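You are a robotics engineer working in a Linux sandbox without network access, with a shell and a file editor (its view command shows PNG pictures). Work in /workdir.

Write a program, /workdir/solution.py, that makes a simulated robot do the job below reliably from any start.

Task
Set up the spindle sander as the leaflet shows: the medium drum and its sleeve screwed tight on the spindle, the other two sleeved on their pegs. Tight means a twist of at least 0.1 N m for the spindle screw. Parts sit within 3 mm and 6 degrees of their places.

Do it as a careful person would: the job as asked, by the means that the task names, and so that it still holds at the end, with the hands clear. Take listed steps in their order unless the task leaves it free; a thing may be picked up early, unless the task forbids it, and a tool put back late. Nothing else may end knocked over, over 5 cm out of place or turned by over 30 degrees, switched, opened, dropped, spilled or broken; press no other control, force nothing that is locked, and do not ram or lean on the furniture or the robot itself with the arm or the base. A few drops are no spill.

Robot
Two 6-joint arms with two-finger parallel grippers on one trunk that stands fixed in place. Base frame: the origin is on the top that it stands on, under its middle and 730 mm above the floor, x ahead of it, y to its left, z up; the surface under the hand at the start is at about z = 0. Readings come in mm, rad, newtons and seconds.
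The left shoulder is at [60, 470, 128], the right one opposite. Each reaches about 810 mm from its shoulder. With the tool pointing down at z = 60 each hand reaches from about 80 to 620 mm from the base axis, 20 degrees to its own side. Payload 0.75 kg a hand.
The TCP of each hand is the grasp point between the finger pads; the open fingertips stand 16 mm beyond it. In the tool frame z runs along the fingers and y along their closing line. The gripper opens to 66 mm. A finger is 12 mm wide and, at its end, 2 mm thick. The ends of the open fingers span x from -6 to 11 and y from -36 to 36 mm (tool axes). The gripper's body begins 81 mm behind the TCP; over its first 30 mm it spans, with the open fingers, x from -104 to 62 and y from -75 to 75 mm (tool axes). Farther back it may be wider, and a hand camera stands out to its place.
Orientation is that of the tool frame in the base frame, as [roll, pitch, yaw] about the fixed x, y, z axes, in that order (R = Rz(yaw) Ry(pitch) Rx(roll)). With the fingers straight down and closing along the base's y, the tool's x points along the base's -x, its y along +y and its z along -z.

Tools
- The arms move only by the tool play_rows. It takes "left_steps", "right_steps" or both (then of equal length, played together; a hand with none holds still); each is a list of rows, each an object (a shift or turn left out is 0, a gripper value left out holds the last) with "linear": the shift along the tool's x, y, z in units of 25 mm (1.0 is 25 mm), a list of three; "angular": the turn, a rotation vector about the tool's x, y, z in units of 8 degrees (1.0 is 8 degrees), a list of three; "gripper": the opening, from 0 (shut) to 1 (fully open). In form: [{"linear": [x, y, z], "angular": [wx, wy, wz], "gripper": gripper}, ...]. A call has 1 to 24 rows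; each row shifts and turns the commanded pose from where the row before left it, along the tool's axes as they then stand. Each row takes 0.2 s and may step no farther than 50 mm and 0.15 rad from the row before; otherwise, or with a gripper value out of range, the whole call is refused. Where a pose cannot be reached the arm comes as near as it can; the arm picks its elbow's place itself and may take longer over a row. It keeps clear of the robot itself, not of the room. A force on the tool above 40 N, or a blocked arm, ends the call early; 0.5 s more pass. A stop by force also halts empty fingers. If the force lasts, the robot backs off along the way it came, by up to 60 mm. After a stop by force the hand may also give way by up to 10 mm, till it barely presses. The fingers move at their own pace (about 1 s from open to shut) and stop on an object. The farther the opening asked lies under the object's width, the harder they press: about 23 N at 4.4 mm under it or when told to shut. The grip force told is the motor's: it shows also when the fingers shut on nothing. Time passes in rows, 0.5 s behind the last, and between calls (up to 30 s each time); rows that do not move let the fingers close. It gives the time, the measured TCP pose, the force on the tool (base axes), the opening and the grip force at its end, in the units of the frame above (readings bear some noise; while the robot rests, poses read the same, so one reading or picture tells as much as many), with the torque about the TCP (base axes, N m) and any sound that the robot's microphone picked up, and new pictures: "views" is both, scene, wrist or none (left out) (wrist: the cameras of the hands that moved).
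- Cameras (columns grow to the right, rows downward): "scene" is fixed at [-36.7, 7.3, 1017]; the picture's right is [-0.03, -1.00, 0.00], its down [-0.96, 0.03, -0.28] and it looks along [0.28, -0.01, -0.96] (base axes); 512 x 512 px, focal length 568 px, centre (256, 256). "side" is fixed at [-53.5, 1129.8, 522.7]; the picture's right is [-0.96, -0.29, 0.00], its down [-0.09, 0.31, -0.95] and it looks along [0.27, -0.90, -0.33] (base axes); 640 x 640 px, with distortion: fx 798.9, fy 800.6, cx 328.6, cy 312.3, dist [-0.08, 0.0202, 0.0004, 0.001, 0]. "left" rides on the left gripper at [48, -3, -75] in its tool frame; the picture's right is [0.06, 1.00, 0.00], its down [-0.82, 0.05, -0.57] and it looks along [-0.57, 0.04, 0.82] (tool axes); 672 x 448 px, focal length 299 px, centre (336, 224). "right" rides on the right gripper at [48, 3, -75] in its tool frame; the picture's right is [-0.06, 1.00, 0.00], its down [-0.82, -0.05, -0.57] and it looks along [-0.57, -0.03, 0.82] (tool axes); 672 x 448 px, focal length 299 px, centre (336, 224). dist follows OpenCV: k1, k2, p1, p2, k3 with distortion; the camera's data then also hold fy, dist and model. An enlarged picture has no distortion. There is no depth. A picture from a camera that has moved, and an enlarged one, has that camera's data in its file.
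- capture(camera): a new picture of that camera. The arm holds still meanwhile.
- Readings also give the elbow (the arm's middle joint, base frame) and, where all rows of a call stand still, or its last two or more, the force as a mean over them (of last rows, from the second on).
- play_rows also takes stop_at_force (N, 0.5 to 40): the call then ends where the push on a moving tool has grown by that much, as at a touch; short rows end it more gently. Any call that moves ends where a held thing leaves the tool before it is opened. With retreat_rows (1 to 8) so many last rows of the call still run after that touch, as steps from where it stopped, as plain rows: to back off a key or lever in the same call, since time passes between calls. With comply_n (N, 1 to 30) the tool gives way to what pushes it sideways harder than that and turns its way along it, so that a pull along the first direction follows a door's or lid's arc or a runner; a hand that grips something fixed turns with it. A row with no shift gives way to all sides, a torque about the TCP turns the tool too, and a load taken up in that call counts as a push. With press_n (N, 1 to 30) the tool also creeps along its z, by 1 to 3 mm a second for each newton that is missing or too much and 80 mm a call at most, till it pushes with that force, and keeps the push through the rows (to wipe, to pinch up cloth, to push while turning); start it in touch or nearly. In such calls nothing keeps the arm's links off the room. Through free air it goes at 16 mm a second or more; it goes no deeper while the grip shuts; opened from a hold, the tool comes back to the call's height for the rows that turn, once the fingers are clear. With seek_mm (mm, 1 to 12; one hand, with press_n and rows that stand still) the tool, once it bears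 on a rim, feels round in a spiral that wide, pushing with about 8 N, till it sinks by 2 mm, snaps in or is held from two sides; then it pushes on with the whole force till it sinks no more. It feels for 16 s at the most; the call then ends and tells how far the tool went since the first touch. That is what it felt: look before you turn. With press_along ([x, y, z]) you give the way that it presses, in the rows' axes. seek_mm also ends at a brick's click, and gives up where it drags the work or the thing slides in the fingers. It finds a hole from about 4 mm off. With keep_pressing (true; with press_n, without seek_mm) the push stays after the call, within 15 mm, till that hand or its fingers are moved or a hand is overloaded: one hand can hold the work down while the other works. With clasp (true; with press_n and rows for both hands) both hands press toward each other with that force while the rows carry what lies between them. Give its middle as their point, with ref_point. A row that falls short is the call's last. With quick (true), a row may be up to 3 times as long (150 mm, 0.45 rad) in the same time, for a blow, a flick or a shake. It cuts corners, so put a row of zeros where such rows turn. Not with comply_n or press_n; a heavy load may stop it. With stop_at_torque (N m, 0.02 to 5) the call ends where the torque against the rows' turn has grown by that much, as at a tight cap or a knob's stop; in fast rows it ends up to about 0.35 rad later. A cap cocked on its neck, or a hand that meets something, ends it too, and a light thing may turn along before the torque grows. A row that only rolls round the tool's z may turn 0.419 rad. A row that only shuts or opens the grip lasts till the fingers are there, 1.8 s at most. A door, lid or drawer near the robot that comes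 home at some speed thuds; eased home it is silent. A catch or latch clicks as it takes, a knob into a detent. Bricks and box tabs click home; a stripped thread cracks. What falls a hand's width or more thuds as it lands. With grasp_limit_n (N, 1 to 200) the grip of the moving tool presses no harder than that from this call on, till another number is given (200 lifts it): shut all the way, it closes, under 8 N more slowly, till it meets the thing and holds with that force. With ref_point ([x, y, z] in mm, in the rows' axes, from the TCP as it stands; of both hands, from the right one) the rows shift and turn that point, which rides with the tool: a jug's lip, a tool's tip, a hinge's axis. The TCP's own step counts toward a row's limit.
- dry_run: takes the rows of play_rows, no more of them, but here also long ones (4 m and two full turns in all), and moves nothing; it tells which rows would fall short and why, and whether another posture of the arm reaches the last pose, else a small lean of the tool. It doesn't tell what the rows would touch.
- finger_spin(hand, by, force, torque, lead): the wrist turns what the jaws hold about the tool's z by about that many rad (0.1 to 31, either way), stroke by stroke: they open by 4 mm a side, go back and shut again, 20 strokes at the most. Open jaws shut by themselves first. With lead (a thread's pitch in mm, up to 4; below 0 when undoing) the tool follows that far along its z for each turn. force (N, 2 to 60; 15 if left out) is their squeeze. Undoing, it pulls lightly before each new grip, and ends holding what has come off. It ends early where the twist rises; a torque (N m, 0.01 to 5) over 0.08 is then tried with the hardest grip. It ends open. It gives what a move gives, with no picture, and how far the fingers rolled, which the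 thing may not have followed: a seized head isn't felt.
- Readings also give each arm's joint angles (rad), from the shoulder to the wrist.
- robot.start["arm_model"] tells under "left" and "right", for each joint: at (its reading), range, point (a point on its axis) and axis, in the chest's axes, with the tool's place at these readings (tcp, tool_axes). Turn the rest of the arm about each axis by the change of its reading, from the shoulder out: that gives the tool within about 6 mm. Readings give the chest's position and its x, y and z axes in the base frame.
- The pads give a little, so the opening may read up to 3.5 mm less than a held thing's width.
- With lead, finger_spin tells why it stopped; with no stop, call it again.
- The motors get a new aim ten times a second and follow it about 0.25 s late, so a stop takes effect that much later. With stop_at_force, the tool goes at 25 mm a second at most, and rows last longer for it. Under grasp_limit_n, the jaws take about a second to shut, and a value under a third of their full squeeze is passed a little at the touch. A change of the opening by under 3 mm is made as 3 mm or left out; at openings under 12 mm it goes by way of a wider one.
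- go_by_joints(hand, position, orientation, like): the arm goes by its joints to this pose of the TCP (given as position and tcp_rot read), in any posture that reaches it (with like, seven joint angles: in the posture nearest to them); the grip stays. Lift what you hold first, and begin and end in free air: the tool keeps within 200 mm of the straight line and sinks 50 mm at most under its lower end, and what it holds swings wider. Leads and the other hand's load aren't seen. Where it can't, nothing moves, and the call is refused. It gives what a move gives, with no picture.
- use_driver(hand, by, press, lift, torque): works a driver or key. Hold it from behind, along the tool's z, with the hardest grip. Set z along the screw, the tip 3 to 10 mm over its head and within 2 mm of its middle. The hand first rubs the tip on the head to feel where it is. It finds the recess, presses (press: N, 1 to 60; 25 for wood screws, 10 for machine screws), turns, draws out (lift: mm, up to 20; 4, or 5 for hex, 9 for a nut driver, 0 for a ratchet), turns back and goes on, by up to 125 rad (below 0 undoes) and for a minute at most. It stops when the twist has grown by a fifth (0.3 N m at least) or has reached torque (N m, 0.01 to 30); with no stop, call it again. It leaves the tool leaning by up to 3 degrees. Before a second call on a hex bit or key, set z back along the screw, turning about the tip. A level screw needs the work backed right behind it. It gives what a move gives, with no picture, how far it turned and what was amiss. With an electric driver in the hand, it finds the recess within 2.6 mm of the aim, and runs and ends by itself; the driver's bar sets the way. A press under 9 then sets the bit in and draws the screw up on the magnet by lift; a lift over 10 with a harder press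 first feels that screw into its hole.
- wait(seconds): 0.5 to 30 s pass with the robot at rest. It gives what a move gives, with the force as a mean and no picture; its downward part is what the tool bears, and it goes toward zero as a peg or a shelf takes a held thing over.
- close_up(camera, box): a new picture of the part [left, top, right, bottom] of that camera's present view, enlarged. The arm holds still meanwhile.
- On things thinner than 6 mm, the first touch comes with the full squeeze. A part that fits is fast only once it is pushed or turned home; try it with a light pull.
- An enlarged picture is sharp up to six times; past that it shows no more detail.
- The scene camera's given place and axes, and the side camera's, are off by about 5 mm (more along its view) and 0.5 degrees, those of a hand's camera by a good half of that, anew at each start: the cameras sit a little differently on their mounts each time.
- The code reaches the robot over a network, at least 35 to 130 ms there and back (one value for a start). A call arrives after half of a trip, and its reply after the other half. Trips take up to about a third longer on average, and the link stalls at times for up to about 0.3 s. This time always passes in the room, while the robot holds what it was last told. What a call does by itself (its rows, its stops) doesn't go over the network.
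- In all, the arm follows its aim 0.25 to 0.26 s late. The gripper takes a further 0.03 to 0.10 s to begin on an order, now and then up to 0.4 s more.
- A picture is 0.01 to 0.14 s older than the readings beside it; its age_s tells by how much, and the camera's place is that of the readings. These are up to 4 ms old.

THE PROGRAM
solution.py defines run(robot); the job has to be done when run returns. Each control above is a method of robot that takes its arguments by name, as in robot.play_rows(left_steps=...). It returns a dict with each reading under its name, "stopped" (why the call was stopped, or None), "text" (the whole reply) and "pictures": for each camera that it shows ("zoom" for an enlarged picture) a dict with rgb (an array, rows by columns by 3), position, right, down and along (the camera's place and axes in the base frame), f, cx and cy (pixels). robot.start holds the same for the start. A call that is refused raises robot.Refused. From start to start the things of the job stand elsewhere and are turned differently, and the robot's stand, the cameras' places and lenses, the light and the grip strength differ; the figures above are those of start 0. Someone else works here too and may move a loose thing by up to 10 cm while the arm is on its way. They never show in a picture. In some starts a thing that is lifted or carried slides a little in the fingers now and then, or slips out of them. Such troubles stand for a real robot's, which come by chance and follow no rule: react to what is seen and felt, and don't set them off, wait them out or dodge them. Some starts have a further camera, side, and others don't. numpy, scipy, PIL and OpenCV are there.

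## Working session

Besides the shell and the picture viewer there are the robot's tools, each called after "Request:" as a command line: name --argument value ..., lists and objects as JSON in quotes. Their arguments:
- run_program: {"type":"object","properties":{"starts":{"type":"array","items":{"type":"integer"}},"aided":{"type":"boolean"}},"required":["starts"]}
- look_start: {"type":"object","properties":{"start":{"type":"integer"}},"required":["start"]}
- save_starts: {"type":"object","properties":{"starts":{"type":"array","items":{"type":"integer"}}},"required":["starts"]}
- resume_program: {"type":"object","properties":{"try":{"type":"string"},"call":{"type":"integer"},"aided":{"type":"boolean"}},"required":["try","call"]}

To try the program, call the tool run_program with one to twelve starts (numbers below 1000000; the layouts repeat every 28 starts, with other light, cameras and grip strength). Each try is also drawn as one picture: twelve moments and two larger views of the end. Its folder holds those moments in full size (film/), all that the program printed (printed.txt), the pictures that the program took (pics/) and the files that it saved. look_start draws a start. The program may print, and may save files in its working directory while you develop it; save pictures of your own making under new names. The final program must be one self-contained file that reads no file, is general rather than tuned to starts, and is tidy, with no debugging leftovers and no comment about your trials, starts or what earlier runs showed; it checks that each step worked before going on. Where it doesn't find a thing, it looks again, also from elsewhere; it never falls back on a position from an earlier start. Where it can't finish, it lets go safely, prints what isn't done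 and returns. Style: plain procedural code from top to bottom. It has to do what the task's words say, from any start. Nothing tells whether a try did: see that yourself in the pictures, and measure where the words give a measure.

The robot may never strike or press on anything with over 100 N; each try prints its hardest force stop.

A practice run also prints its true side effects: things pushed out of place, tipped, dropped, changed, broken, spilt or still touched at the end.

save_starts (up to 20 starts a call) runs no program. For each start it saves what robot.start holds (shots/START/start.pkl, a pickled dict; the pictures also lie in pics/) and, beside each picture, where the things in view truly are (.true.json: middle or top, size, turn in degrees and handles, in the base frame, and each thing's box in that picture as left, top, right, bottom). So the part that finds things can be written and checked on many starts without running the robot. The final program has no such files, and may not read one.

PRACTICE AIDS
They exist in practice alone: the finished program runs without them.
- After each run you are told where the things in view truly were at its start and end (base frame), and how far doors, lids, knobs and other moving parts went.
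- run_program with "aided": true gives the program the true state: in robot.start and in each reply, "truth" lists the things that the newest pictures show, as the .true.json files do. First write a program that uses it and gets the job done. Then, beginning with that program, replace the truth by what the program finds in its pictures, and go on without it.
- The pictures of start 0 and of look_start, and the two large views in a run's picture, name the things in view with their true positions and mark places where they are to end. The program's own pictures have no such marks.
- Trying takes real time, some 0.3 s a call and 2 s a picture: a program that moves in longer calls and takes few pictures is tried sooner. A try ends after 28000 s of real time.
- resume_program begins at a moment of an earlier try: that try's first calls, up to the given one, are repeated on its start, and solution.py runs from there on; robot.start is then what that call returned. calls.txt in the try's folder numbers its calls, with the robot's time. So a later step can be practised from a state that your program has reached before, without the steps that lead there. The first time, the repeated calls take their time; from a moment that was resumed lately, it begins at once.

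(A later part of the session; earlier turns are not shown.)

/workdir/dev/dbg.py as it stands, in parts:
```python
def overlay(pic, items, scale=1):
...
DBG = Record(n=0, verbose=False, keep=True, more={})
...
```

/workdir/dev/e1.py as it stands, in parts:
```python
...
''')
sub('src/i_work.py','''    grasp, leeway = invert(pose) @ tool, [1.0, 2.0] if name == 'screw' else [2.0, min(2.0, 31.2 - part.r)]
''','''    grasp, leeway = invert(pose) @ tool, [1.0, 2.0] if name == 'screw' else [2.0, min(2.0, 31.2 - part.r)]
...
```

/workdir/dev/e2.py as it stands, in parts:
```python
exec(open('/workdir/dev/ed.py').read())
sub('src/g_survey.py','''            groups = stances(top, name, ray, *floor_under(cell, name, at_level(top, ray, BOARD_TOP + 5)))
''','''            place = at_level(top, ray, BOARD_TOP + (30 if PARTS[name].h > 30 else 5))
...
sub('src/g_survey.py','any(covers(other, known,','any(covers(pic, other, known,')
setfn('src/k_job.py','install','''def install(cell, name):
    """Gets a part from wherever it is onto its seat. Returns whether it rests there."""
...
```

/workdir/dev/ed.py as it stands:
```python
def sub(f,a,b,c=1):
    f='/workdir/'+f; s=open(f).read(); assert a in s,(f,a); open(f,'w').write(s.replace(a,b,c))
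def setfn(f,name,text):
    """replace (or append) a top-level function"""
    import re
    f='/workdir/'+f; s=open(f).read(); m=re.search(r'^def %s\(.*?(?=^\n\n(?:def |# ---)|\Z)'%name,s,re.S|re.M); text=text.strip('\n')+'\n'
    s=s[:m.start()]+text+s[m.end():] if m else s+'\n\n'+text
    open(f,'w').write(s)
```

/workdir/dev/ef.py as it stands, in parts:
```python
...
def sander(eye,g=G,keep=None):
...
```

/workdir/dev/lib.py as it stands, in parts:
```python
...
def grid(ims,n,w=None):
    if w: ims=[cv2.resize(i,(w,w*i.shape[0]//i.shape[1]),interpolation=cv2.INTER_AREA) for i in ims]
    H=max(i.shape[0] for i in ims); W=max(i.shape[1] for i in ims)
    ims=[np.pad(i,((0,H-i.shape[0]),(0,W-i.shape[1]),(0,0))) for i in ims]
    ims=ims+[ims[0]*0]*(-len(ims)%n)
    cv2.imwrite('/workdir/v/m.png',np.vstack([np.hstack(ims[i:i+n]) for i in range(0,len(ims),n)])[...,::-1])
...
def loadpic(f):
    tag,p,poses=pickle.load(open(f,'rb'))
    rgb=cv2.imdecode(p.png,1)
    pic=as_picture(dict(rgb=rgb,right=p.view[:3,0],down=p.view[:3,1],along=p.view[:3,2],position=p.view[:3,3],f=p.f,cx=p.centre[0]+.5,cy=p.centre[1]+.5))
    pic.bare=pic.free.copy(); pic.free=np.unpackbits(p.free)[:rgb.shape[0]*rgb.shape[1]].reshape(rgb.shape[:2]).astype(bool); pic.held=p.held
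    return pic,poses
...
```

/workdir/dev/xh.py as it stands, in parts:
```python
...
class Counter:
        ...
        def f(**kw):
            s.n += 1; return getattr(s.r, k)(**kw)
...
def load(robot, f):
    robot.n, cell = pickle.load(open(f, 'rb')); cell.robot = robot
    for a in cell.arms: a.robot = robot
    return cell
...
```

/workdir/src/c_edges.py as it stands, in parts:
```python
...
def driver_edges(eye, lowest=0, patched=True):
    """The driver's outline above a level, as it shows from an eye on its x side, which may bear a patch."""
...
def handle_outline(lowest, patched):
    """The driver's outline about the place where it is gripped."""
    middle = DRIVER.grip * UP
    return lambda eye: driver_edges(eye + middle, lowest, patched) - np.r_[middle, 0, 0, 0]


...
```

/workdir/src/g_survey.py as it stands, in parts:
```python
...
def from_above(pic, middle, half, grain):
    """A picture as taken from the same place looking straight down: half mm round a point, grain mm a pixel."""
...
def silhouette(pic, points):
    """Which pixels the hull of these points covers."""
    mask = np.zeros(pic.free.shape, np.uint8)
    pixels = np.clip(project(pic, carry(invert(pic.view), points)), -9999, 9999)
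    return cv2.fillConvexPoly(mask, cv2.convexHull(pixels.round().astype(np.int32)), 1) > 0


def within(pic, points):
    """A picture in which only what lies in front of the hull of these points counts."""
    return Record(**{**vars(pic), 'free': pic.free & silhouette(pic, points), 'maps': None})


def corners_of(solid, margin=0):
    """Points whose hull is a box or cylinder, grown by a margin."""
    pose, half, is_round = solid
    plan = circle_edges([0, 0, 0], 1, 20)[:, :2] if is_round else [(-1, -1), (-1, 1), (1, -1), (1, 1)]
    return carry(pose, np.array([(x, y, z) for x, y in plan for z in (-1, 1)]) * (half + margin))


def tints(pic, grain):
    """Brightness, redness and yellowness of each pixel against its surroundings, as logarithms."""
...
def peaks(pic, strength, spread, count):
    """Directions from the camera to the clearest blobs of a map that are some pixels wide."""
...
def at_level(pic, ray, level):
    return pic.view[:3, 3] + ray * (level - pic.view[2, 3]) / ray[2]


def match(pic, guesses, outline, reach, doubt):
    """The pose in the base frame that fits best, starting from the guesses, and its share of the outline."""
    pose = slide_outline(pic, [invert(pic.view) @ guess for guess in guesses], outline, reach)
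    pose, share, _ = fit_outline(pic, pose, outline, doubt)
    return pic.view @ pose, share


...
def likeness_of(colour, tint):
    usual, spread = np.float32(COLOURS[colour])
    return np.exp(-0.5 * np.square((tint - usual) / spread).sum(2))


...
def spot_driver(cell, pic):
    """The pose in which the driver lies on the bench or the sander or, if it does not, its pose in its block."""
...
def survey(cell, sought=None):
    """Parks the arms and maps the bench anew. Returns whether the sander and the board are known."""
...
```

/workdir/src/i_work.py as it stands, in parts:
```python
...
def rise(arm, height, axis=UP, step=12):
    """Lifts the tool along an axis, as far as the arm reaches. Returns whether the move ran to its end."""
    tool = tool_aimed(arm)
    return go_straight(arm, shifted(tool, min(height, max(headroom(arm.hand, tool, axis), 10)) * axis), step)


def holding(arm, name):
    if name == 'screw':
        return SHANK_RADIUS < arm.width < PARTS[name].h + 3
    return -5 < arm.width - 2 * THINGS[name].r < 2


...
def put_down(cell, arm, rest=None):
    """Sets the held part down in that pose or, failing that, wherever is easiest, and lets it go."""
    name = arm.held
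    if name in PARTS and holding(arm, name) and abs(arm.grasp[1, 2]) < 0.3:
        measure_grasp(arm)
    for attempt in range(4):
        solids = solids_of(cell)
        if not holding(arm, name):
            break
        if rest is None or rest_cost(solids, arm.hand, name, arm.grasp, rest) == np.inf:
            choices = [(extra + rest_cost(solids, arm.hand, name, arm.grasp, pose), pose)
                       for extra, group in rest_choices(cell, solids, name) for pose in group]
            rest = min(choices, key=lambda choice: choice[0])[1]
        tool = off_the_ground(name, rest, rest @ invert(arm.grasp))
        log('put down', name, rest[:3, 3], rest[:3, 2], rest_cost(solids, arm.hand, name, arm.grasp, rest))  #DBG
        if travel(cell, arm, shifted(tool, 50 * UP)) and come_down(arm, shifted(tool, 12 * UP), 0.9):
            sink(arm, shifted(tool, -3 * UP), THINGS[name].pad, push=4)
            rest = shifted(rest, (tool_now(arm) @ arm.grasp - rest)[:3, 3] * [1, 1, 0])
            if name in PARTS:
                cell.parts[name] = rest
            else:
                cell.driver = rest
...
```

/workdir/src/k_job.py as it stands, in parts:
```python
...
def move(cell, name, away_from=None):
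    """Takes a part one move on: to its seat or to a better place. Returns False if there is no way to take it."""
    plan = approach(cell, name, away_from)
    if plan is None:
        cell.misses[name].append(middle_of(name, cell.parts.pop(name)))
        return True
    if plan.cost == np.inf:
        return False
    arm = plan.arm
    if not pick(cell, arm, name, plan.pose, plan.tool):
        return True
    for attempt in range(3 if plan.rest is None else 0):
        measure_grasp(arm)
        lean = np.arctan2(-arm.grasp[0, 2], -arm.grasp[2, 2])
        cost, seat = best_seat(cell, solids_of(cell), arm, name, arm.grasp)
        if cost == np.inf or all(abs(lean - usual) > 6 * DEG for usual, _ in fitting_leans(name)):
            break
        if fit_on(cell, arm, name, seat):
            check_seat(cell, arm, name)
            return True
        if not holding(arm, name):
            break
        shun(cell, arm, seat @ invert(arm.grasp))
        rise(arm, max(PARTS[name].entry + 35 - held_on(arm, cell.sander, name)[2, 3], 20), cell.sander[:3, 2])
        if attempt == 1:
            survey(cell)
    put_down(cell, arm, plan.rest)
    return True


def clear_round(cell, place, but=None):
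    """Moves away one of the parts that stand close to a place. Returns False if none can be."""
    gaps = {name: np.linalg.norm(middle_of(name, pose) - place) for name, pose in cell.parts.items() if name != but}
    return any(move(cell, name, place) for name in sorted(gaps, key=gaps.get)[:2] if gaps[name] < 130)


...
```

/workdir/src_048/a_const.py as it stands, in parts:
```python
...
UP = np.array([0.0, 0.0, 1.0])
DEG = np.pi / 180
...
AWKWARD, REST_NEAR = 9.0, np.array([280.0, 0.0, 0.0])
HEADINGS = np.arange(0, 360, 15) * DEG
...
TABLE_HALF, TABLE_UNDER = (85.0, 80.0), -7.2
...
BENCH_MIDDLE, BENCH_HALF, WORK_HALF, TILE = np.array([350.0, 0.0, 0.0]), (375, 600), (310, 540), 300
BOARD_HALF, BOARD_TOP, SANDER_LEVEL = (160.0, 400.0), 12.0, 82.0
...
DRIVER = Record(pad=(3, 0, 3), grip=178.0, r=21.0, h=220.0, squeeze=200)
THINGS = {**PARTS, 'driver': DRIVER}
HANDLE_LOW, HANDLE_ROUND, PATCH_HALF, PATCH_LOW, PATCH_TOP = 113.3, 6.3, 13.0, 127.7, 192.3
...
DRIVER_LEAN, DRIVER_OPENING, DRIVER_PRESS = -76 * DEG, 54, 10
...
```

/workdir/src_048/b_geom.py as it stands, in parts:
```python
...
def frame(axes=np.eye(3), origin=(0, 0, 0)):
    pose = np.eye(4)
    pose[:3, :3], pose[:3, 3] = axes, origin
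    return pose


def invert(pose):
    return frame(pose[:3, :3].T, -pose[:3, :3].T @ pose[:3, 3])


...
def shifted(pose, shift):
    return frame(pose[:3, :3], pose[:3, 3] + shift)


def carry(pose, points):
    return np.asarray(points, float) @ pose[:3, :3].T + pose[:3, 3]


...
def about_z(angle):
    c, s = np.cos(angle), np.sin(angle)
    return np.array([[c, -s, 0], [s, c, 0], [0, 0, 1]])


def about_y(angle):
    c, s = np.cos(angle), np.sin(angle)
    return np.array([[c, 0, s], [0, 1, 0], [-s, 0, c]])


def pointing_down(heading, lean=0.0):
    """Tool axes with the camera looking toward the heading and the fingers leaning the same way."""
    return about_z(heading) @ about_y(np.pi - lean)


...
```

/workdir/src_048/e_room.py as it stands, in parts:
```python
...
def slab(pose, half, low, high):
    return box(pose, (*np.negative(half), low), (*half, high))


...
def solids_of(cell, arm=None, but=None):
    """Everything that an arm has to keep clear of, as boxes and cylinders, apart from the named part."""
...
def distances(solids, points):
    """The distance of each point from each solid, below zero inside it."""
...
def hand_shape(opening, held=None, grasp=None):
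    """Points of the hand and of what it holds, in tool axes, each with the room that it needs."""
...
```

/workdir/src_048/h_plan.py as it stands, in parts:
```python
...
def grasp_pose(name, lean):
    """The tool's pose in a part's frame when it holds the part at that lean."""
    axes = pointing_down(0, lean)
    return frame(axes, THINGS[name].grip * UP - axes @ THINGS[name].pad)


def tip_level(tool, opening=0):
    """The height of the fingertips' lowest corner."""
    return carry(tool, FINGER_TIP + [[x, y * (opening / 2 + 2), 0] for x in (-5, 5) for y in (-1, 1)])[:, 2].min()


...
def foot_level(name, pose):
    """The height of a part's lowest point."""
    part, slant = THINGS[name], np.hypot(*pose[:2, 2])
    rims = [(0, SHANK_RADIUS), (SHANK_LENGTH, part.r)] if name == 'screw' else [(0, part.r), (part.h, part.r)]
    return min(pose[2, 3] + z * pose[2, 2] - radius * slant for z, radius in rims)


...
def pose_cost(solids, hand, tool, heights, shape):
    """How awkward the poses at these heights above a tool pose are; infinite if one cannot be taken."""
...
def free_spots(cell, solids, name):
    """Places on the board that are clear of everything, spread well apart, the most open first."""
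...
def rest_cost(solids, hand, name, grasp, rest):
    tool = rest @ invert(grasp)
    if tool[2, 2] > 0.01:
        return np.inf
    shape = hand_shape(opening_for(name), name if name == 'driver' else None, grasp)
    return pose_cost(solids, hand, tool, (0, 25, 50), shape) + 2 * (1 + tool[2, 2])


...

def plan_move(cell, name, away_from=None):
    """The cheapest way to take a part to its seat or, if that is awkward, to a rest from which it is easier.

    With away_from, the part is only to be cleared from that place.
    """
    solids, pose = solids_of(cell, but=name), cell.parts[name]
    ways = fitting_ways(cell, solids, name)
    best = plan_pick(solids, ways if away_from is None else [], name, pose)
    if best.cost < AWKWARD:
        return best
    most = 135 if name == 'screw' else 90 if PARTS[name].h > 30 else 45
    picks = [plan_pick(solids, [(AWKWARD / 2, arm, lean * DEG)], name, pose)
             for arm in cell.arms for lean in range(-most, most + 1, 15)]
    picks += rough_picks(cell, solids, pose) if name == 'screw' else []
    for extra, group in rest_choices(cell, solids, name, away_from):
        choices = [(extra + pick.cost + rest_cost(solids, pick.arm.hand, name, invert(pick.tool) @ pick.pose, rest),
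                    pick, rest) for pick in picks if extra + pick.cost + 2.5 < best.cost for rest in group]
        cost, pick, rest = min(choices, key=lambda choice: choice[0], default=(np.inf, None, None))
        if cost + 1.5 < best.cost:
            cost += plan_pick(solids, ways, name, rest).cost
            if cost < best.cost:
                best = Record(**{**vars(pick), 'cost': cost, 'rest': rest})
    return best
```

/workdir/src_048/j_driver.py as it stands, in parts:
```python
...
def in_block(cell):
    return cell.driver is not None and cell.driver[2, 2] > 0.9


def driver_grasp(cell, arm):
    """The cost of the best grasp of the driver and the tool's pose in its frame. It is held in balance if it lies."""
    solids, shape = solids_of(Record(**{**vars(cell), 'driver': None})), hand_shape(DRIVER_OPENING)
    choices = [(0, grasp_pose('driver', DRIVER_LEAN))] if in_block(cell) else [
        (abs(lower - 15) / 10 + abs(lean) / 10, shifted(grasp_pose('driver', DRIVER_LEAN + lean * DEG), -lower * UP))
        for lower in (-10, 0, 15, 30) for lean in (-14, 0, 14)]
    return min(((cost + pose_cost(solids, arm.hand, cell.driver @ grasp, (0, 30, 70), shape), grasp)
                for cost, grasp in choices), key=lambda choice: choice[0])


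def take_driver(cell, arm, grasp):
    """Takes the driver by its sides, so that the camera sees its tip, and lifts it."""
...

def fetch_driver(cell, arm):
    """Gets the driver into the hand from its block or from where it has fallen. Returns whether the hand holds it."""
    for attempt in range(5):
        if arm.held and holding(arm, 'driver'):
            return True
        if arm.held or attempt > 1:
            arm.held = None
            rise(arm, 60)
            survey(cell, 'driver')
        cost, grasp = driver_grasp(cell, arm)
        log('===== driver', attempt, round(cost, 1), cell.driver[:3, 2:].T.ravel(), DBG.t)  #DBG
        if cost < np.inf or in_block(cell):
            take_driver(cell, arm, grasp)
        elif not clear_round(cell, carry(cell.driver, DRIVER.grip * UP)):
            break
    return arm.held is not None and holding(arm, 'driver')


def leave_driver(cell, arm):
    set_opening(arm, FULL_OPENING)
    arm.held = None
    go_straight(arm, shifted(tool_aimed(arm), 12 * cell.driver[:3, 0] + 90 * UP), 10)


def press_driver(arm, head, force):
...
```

```bash
cd /workdir && cat > dev/e3.py <<'E'
exec(open('/workdir/dev/ed.py').read())
setfn('src/g_survey.py','resting','''def set_on(name, axes, place, floor):
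    """A part's pose with these axes and its middle over a place, touching the floor."""
    pose = frame(axes, place - axes[:, 2] * THINGS[name].h / 2)
    return shifted(pose, (floor - foot_level(name, pose)) * UP)


def resting(name, place, floor, heading=0.0, tilt=0.0):
    """The same with its axis tilted toward a heading."""
    return set_on(name, about_z(heading) @ about_y(tilt), place, floor)
''')
sub('src/i_work.py','''            choices = [(extra + rest_cost(solids, arm.hand, name, arm.grasp, pose), pose)
                       for extra, group in rest_choices(cell, solids, name) for pose in group]
            rest = min(choices, key=lambda choice: choice[0])[1]
''','''            rest = easiest_rest(cell, solids, arm)
''')
sub('src/h_plan.py','''def plan_move(cell, name, away_from=None):
''','''def easiest_rest(cell, solids, arm):
    """The pose in which the held part is set down most easily. If none bears it, it is left to tip over."""
    name = arm.held
    tipping = [set_on(name, pointing_down(heading) @ arm.grasp[:3, :3], spot, spot[2])
               for spot in free_spots(cell, solids, name)[:12] for heading in HEADINGS[::2]]
    choices = [(extra + rest_cost(solids, arm.hand, name, arm.grasp, pose), pose)
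               for extra, group in [*rest_choices(cell, solids, name), (3 * AWKWARD, tipping)] for pose in group]
    return min(choices, key=lambda choice: choice[0])[1]


def plan_move(cell, name, away_from=None):
''')
E
python3 dev/e3.py; cat dev/xd.py dev/res_drop.py; for s in 151 152 157 160; do grep -n "DROP\|^driver\|===== driver" runs/047_start$s/log.txt | cut -c1-200 | head -5; ls runs/047_start$s/bench*; done
```

```text
# practice harness: lets go of things at awkward places to exercise the recovery
import zlib
_enter, _aim = enter, aim_driver
DBG.dropped = set()
def rng_for(cell, name):
    return np.random.default_rng([int(abs(cell.board[0, 3]) * 10), zlib.crc32(name.encode()), SEED])
def enter(cell, arm, name):
    rng = rng_for(cell, name)
    if name in DBG.dropped or name not in DROP or rng.random() > DROP[name]:
        return _enter(cell, arm, name)
    DBG.dropped.add(name); part = PARTS[name]; a = rng.random() * 2 * np.pi
    far = rng.random() < FAR; d = rng.uniform(20, 62) if far else rng.uniform(1.5, 6)
    for h in (20, 9):
        come_down(arm, tool_for(arm, seat_pose(cell.sander, name, part.entry + h)), 1.0)
    s = sight(cell, arm, cell.sander, 24); s = cell.sander if s is None else s
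    come_down(arm, tool_for(arm, shifted(seat_pose(s, name, part.entry + 4), d * np.array([np.cos(a), np.sin(a), 0]))), 0.8)
    log('DROP', name, round(d, 1), DBG.t); set_opening(arm, 66)
    return None
def aim_driver(cell, arm, find, target, leeway):
    rng = rng_for(cell, 'driver')
    if 'driver' in DBG.dropped or rng.random() > DROP.get('driver', 0):
        return _aim(cell, arm, find, target, leeway)
    DBG.dropped.add('driver'); f = rng.uniform(0.1, 0.8)
    tool = tool_aimed(arm); tip = (tool @ arm.grasp)[:3, 3]
    travel(cell, arm, shifted(tool, f * (target[:3, 3] + 45 * UP - tip)))
    log('DROP driver', round(f, 2), DBG.t); set_opening(arm, 66)
    return None
RESUME=None
SEED=1; FAR=0.3
DROP={'throat ring':.35,'medium drum':.15,'medium sleeve':.2,'screw':.35,'driver':1,'large sleeve':.15,'small sleeve':.15}
368:===== driver 0 1.1 [   0.      0.      1.    432.22 -429.52   18.  ] 691.9
377:DROP driver 0.35 727.8
380:driver [0.55 0.35 0.21 0.46] [ 432. -434.  200.] [ 366. -191.   33.] [ 174. -312.   33.] [ -50. -154.   21.]
382:===== driver 0 1.2 [  -0.     -0.      1.    431.52 -433.6    21.66] 735.6
388:===== driver 1 2.3 [  -0.      0.      1.    433.33 -453.27    8.24] 758.3
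runs/047_start151/bench12.pkl
runs/047_start151/bench218.pkl
runs/047_start151/bench735.pkl
runs/047_start151/bench775.pkl
runs/047_start151/bench807.pkl
runs/047_start151/bench838.pkl
170:DROP throat ring 4.5 314.2
291:===== driver 0 0.8 [   0.      0.      1.    474.87 -367.17   18.  ] 536.3
300:DROP driver 0.78 572.6
303:driver [0.55 0.89 0.61 0.41 0.34] [ 478. -365.  196.] [455.  15.  34.] [456. -15.  33.] [ 292. -240.   33.] [ 283. -137.   33.]
305:===== driver 0 inf [  -0.02    1.      0.03  458.36 -163.33   28.9 ] 582.4
runs/047_start152/bench12.pkl
runs/047_start152/bench328.pkl
runs/047_start152/bench582.pkl
254:===== driver 0 0.7 [   0.      0.      1.    491.93 -306.05   18.  ] 474.5
263:DROP driver 0.51 509.5
266:driver [0.55 0.64 0.49 0.62 0.3 ] [ 494. -303.  196.] [524.  35.  33.] [ 388. -316.   33.] [507.  13.  33.] [299. -67.  33.]
268:===== driver 0 inf [   0.61    0.79    0.04  414.85 -105.47   25.86] 519.5
269:===== driver 0 inf [   0.61    0.79    0.04  414.85 -105.47   25.86] 519.5
runs/047_start157/bench519.pkl
runs/047_start157/bench6.pkl
314:DROP screw 6.0 646.5
380:===== driver 0 0.8 [   0.      0.      1.    458.09 -352.89   18.  ] 795.1
389:DROP driver 0.33 828.1
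392:driver [0.55 0.44 0.26 0.4 ] [ 459. -354.  191.] [ 544. -208.   21.] [ 203. -245.   33.] [299.  77.  33.]
394:===== driver 0 0.8 [  -0.     -0.      1.    458.76 -353.8    13.01] 837.0
runs/047_start160/bench11.pkl
runs/047_start160/bench329.pkl
runs/047_start160/bench452.pkl
runs/047_start160/bench660.pkl
runs/047_start160/bench837.pkl
runs/047_start160/bench901.pkl
runs/047_start160/bench930.pkl
runs/047_start160/bench970.pkl
```

```bash
cd /workdir && cat > dev/s25.py <<'E'
exec(open('/workdir/dev/lib.py').read())
ims=[]
for run,t,at in [('047_start151',735,(366,-191)),('047_start152',582,(455,15)),('047_start157',519,(524,35)),('047_start160',837,(544,-208))]+[('046_start146',None,None)]:
    d='/workdir/runs/'+run
    if t is None: continue
    cell=pickle.load(open(d+'/screw.pkl','rb'))[1]; pic,_=loadpic(d+'/bench%d.pkl'%t); pic.view=shifted(pic.view,cell.scene_shift)
    def log(*a): print(*a)
    p=spot_driver(cell,pic)
    v=from_above(pic,np.array([at[0]-50,at[1]-40,33.]),210,0.8); v.rgb=np.clip(v.image,0,255).astype(np.uint8)
    ims.append(overlay(v,[(invert(v.view)@p,lambda e:driver_edges(e,0,False),True)]))
grid(ims,4,480)
E
python3 dev/s25.py
```

```text
driver [0.55 0.35 0.21 0.46] [ 432. -430.  196.] [ 366. -191.   33.] [ 174. -312.   33.] [ -50. -154.   21.]
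driver [0.55 0.89 0.61 0.41 0.34] [ 475. -367.  196.] [455.  15.  34.] [456. -15.  33.] [ 292. -240.   33.] [ 283. -137.   33.]
driver [0.55 0.64 0.49 0.62 0.3 ] [ 492. -306.  196.] [524.  35.  33.] [ 388. -316.   33.] [507.  13.  33.] [299. -67.  33.]
driver [0.55 0.44 0.26 0.4 ] [ 458. -353.  196.] [ 544. -208.   21.] [ 203. -245.   33.] [299.  77.  33.]
```

View /workdir/v/m.png

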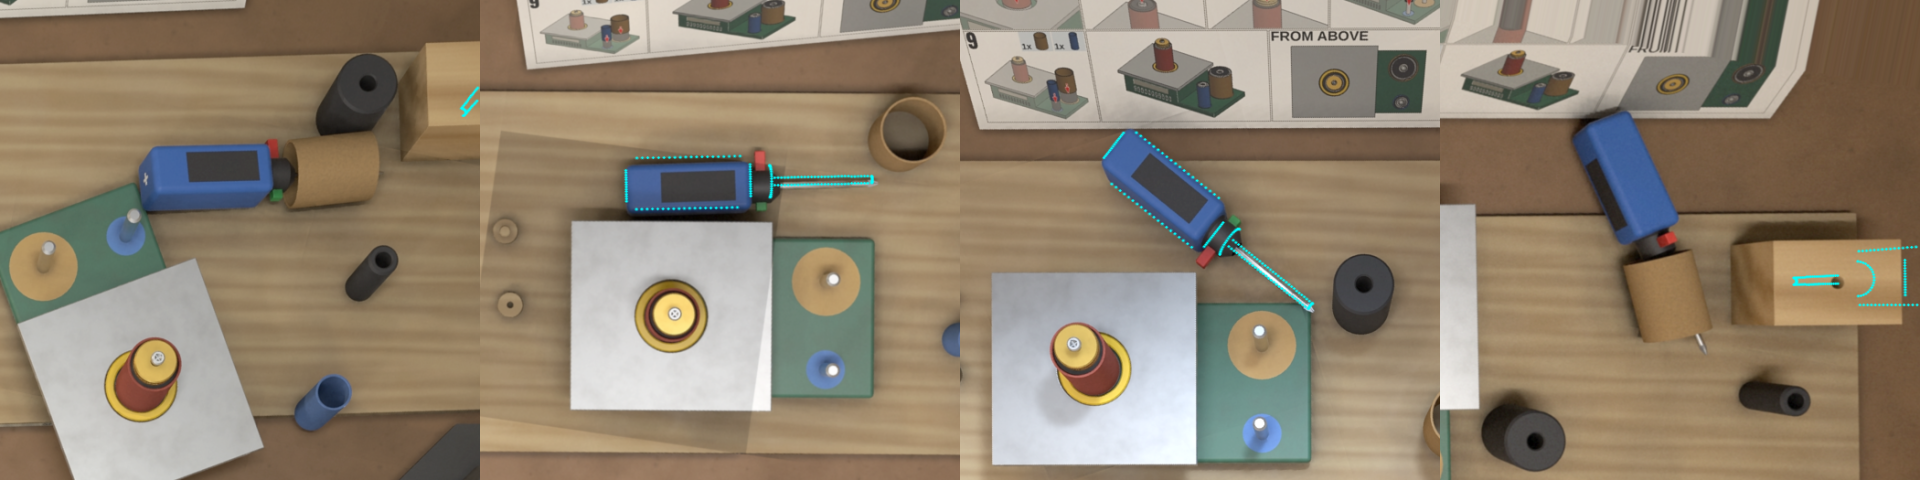

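```bash
cd /workdir && cat > dev/e4.py <<'E'
exec(open('/workdir/dev/ed.py').read())
setfn('src/g_survey.py','spot_driver','''def spot_driver(cell, pic):
    """The pose in which the driver stands in its block or lies on the bench or the sander, or None."""
    top, middle = from_above(pic, BENCH_MIDDLE + 30 * UP, np.add(WORK_HALF, 90), 1.2), DRIVER.grip * UP
    likeness, found = likeness_of('blue', tints(top, 1.2)), [(cell.stand, 1.0)]
    for ray in peaks(top, likeness, 16, 4):
        place = at_level(top, ray, SANDER_LEVEL + DRIVER.r)
        if (np.abs(carry(invert(cell.sander), place)[:2]) > TABLE_HALF).any():
            on_board = (np.abs(carry(invert(cell.board), at_level(top, ray, 30))[:2]) < BOARD_HALF).all()
            place = at_level(top, ray, DRIVER.r + BOARD_TOP * on_board)
        near = from_above(pic, place, 240, 1.0)
        for dip in (-10, 0, 10):
            guesses = [frame(about_z(heading * DEG) @ about_y((dip - 90) * DEG), place) for heading in range(0, 360, 4)]
            pose, share = match(near, guesses, handle_outline(0, False), 30, [3, 9, 9, 0.05, 0.1, 0.02])
            found.append((pose @ frame(origin=-middle), share))
    handles = [silhouette(top, corners_of(slab(pose, (DRIVER.r,) * 2, HANDLE_LOW, DRIVER.h))) for pose, _ in found]
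    scores = [share * likeness[area].sum() / (area.sum() + 1) for (_, share), area in zip(found, handles)]
    log('driver', np.round([s for _, s in found], 2), np.round(scores, 2))  #DBG
    return found[np.argmax(scores)][0] if max(scores) > 0.08 else None
''')
E
python3 dev/e4.py; cat > dev/s25.py <<'E'
exec(open('/workdir/dev/lib.py').read())
ims=[]
L=[('047_start151',735,(366,-191)),('047_start152',582,(455,15)),('047_start157',519,(524,35)),('047_start160',837,(544,-208))]
L+=[('046_start146',max(int(f.split('bench')[1][:-4]) for f in glob.glob('/workdir/runs/046_start146/bench*') if 0) if 0 else int(sys.argv[1]),None)]
L+=[(r,None,None) for r in ('047_start151','047_start157','048_start171','048_start175','046_start144','048_start170','048_start178')]
for run,t,at in L:
    d='/workdir/runs/'+run
    if t is None: t=min(int(f.split('bench')[1][:-4]) for f in glob.glob(d+'/bench*'))
    cell=pickle.load(open(d+'/ready.pkl','rb'))[1]; pic,_=loadpic(d+'/bench%d.pkl'%t); pic.view=shifted(pic.view,cell.scene_shift)
    def log(*a): print(run,*a)
    p=spot_driver(cell,pic)
    if p is None: continue
    v=from_above(pic,carry(p,[0,0,130]),150,0.8); v.rgb=np.clip(v.image,0,255).astype(np.uint8)
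    ims.append(overlay(v,[(invert(v.view)@p,lambda e:driver_edges(e,0,False),True)]))
grid(ims,6,300)
E
grep -n "^driver\|===== driver\|^survey" runs/046_start146/log.txt | cut -c1-150; ls runs/046_start146/bench*
```

```text
7:survey 12.1 medium sleeve [439.  39.  47. 100.] small sleeve [ 297. -276.   47.  100.] large drum [426. -93.  47. 100.] throat ring [352. 267.  26. 
67:survey 152.8 medium sleeve [436.  43.  47. 100.] small sleeve [ 295. -271.   47.  100.] large drum [424. -89.  47. 100.] washer [183. -28.  84.  99
271:survey 542.0 small sleeve [ 295. -271.   47.  100.] large drum [424. -89.  47. 100.] large sleeve [ 334. -343.   47.  100.] small drum [ 223. -180
276:===== driver 0 0.7 [   0.      0.      1.    425.13 -343.52   18.  ] 559.4
288:driver [0.55 0.86 0.48 0.51 0.24] [ 423. -342.  196.] [370. -63.  33.] [ 292. -276.   33.] [375. -92.  33.] [260. 140.  33.]
289:survey 602.6 small sleeve [ 295. -271.   47.  100.] large drum [424. -89.  47. 100.] large sleeve [ 334. -343.   47.  100.] small drum [ 223. -180
290:===== driver 0 8.4 [  -0.19    0.98   -0.01  402.66 -237.82   35.12] 602.6
runs/046_start146/bench12.pkl
runs/046_start146/bench152.pkl
runs/046_start146/bench542.pkl
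runs/046_start146/bench602.pkl
```

```bash
cd /workdir && python3 dev/s25.py 602
```

```text
047_start151 driver [1.   0.44 0.35 0.36 0.23 0.21 0.27 0.52 0.46 0.41] [0.   0.18 0.15 0.17 0.05 0.04 0.05 0.09 0.08 0.07]
047_start152 driver [1.   0.84 0.89 0.86 0.51 0.61 0.58 0.37 0.41 0.41 0.33 0.34 0.53] [0.   0.33 0.35 0.33 0.12 0.13 0.12 0.02 0.02 0.02 0.03 0.03 0.04]
047_start157 driver [1.   0.67 0.64 0.69 0.5  0.49 0.34 0.7  0.62 0.62 0.42 0.3  0.41] [0.   0.25 0.24 0.21 0.06 0.06 0.04 0.17 0.15 0.15 0.02 0.02 0.02]
047_start160 driver [1.   0.45 0.44 0.45 0.31 0.26 0.35 0.38 0.4  0.36] [0.   0.21 0.21 0.21 0.04 0.04 0.07 0.03 0.03 0.03]
046_start146 driver [1.   0.85 0.86 0.75 0.39 0.48 0.49 0.42 0.51 0.47 0.42 0.24 0.42] [0.   0.33 0.34 0.3  0.07 0.08 0.09 0.16 0.2  0.14 0.03 0.02 0.03]
047_start151 driver [1.   0.27 0.25 0.29 0.37 0.32 0.41 0.47 0.29 0.31 0.55 0.41 0.39] [0.26 0.05 0.05 0.06 0.07 0.06 0.07 0.03 0.02 0.02 0.09 0.07 0.07]
047_start157 driver [1.   0.47 0.41 0.49 0.37 0.34 0.37 0.39 0.37 0.4 ] [0.32 0.11 0.09 0.1  0.06 0.04 0.06 0.01 0.01 0.02]
048_start171 driver [1.   0.45 0.46 0.42 0.23 0.25 0.32 0.34 0.42 0.38] [0.37 0.11 0.11 0.1  0.02 0.02 0.03 0.01 0.01 0.01]
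048_start175 driver [1.   0.44 0.42 0.34 0.33 0.38 0.38 0.37 0.29 0.38 0.61 0.59 0.61] [0.3  0.09 0.09 0.07 0.05 0.06 0.06 0.03 0.02 0.03 0.04 0.04 0.04]
046_start144 driver [1.   0.43 0.52 0.32 0.33 0.39 0.45 0.51 0.62 0.53] [0.17 0.07 0.09 0.06 0.03 0.04 0.05 0.1  0.13 0.11]
048_start170 driver [1.   0.47 0.47 0.44 0.47 0.31 0.43 0.35 0.3  0.34] [0.33 0.12 0.12 0.12 0.02 0.04 0.03 0.03 0.03 0.03]
048_start178 driver [1.   0.53 0.45 0.55 0.42 0.35 0.47 0.35 0.29 0.25 0.63 0.62 0.58] [0.3  0.09 0.07 0.09 0.07 0.06 0.08 0.02 0.01 0.01 0.04 0.02 0.02]
```

View /workdir/v/m.png

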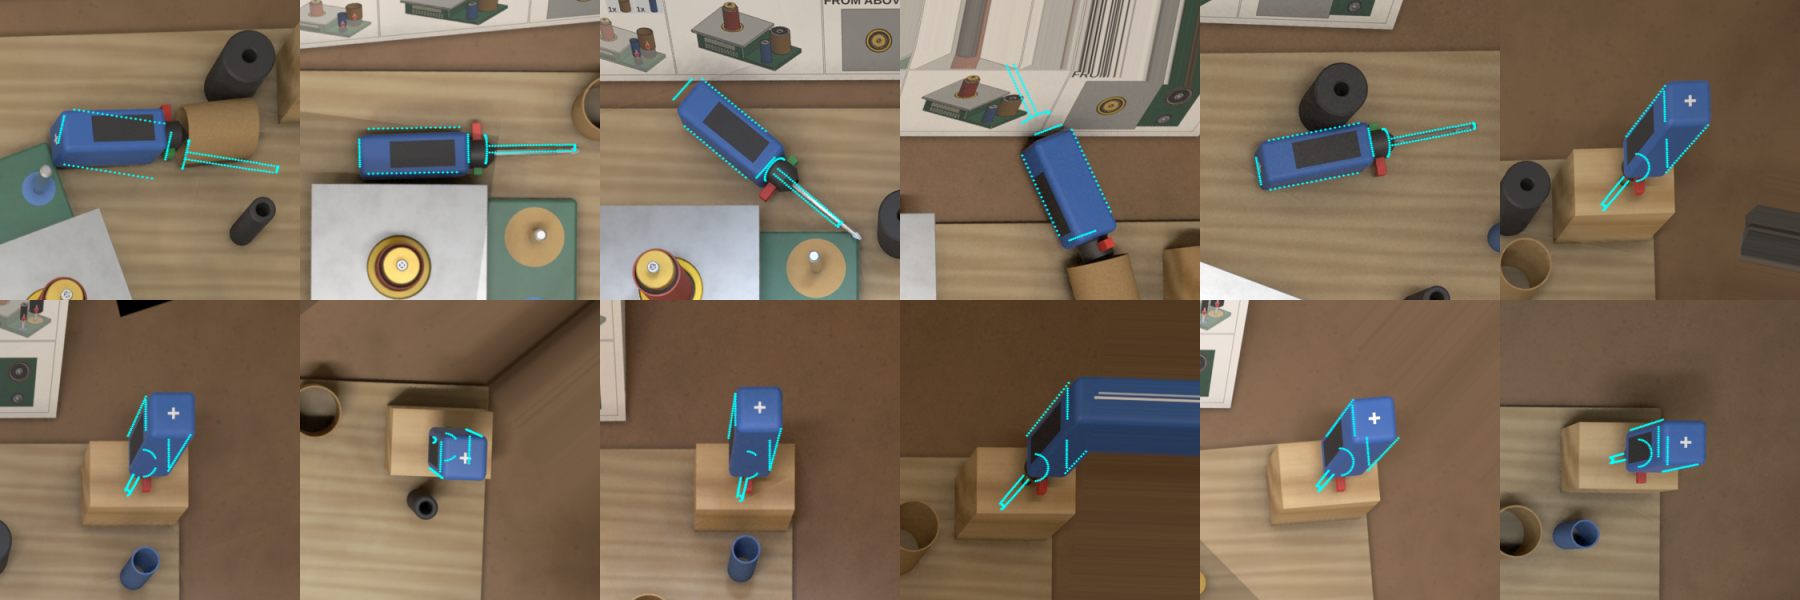

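```bash
cd /workdir && cat > dev/e5.py <<'E'
exec(open('/workdir/dev/ed.py').read())
sub('src/g_survey.py','''    handles = [silhouette(top, corners_of(slab(pose, (DRIVER.r,) * 2, HANDLE_LOW, DRIVER.h))) for pose, _ in found]
''','''    handles = [within(top, corners_of(slab(pose, (DRIVER.r,) * 2, HANDLE_LOW, DRIVER.h))).free for pose, _ in found]
''')
sub('src/j_driver.py','''for lower in (-10, 0, 15, 30) for lean in (-14, 0, 14)]''','''for lower in (-10, 0, 15, 30) for lean in range(-56, 29, 14)]''')
sub('src/j_driver.py','''(abs(lower - 15) / 10 + abs(lean) / 10, shifted(''','''(abs(lower - 15) / 10 + (lean / 12) ** 2, shifted(''')
setfn('src/j_driver.py','fetch_driver','''def fetch_driver(cell, arm):
    """Gets the driver into the hand from its block or from where it has fallen. Returns whether the hand holds it.

    If it can only be taken at a lean that is unfit for work, it is first laid down in a better place.
    """
    for attempt in range(6):
        if arm.held and holding(arm, 'driver'):
            return True
        if cell.driver is None or attempt > 1:
            arm.held = None
            rise(arm, 60)
            survey(cell, 'driver')
        if cell.driver is None:
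            continue
        cost, grasp = driver_grasp(cell, arm)
        log('===== driver', attempt, round(cost, 1), cell.driver[:3, 2:].T.ravel(), round(lean_of(invert(grasp)) / DEG), DBG.t)  #DBG
        if cost < np.inf or in_block(cell):
            take_driver(cell, arm, grasp)
        elif not clear_round(cell, carry(cell.driver, DRIVER.grip * UP)):
            break
        if arm.held and abs(lean_of(arm.grasp) - DRIVER_LEAN) > 21 * DEG:
            put_down(cell, arm)
    return arm.held is not None and holding(arm, 'driver')
''')
sub('src/h_plan.py','''def tip_level(tool, opening=0):''','''def lean_of(grasp):
    """The lean at which the tool holds a part, from the part's pose in its frame."""
    return np.arctan2(-grasp[0, 2], -grasp[2, 2])


def tip_level(tool, opening=0):''')
sub('src/k_job.py','''        lean = np.arctan2(-arm.grasp[0, 2], -arm.grasp[2, 2])
''','')
sub('src/k_job.py','all(abs(lean - usual) > 6 * DEG','all(abs(lean_of(arm.grasp) - usual) > 6 * DEG')
E
python3 dev/e5.py; python3 - <<'E'
exec(open('/workdir/dev/lib.py').read())
print(lean_of(invert(grasp_pose('driver',DRIVER_LEAN)))/DEG, lean_of(invert(grasp_pose('driver',-130*DEG)))/DEG)
def log(*a): pass
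for run,t in [('047_start157',519),('047_start152',582),('046_start146',602)]:
    d='/workdir/runs/'+run
    cell=pickle.load(open(d+'/screw.pkl','rb'))[1]; pic,_=loadpic(d+'/bench%d.pkl'%t); pic.view=shifted(pic.view,cell.scene_shift)
    cell.driver=spot_driver(cell,pic); arm=cell.arms[1]
    cost,g=driver_grasp(cell,arm); print(run,cost,lean_of(invert(g))/DEG,g[:3,3])
    if cost<np.inf:
        arm.held='driver'; arm.grasp=invert(g); cell.driver=None; s=solids_of(cell); r=easiest_rest(cell,s,arm); print(r[:3,2:].T,rest_cost(s,'right','driver',arm.grasp,r))
        cell.driver=r if r[2,0]>0 else r@frame(about_z(np.pi)); cost,g=driver_grasp(cell,arm); print(r[2,0],cost,lean_of(invert(g))/DEG)
E
python3 build.py dev/res.py dev/xh.py
```

```text
-76.0 -130.0
047_start157 inf -132.00000000000003 [  0.22   0.   183.76]
047_start152 inf -132.00000000000003 [  0.22   0.   183.76]
046_start146 8.652236890064733 -76.0 [  3.64   0.   185.81]
[[ -0.5   -0.87   0.  ]
 [437.02 171.43  33.  ]] 3.568960347657998
1.0 0.8409750869642515 -76.0
2453 lines
```

```bash
cd /workdir && cat > dev/k5.py <<'E'
exec(open('/workdir/dev/lib.py').read())
def log(*a): pass
rng=np.random.default_rng(0); R=[]
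for d in sorted(glob.glob('/workdir/runs/04[08]*/screw.pkl')):
    cell=pickle.load(open(d,'rb'))[1]; cell.driver=None; cell.parts={}; solids=solids_of(cell); shape=hand_shape(DRIVER_OPENING); n=0
    while n<8:
        f=rng.uniform(.1,.9); tip=cell.stand[:3,3]*(1-f)+cell.sander[:3,3]*f+np.r_[rng.normal(0,25,2),0]; h=rng.uniform(0,2*np.pi)
        pose=frame(about_z(h)@about_y(-np.pi/2),[tip[0],tip[1],33])
        pts=carry(pose,[[0,0,z] for z in np.linspace(0,220,12)]); need=np.where(np.linspace(0,220,12)>95,21,3)
        if (distances(solids,pts)[2:].min(0)<need).any(): continue
        n+=1
        def best(hand,leans,lowers=(-10,0,15,30)):
            return min(pose_cost(solids,hand,pose@shifted(grasp_pose('driver',DRIVER_LEAN+l*DEG),-lo*UP),(0,30,70),shape) for lo in lowers for l in leans)<np.inf
        a=best('right',(-14,0,14)); b=a or best('right',range(-56,29,14)); c=b or best('left',range(-56,29,14))
        R.append((a,b,c))
print(len(R),np.mean(R,0))
E
python3 dev/k5.py
```

```text
168 [0.83 0.9  0.93]
```

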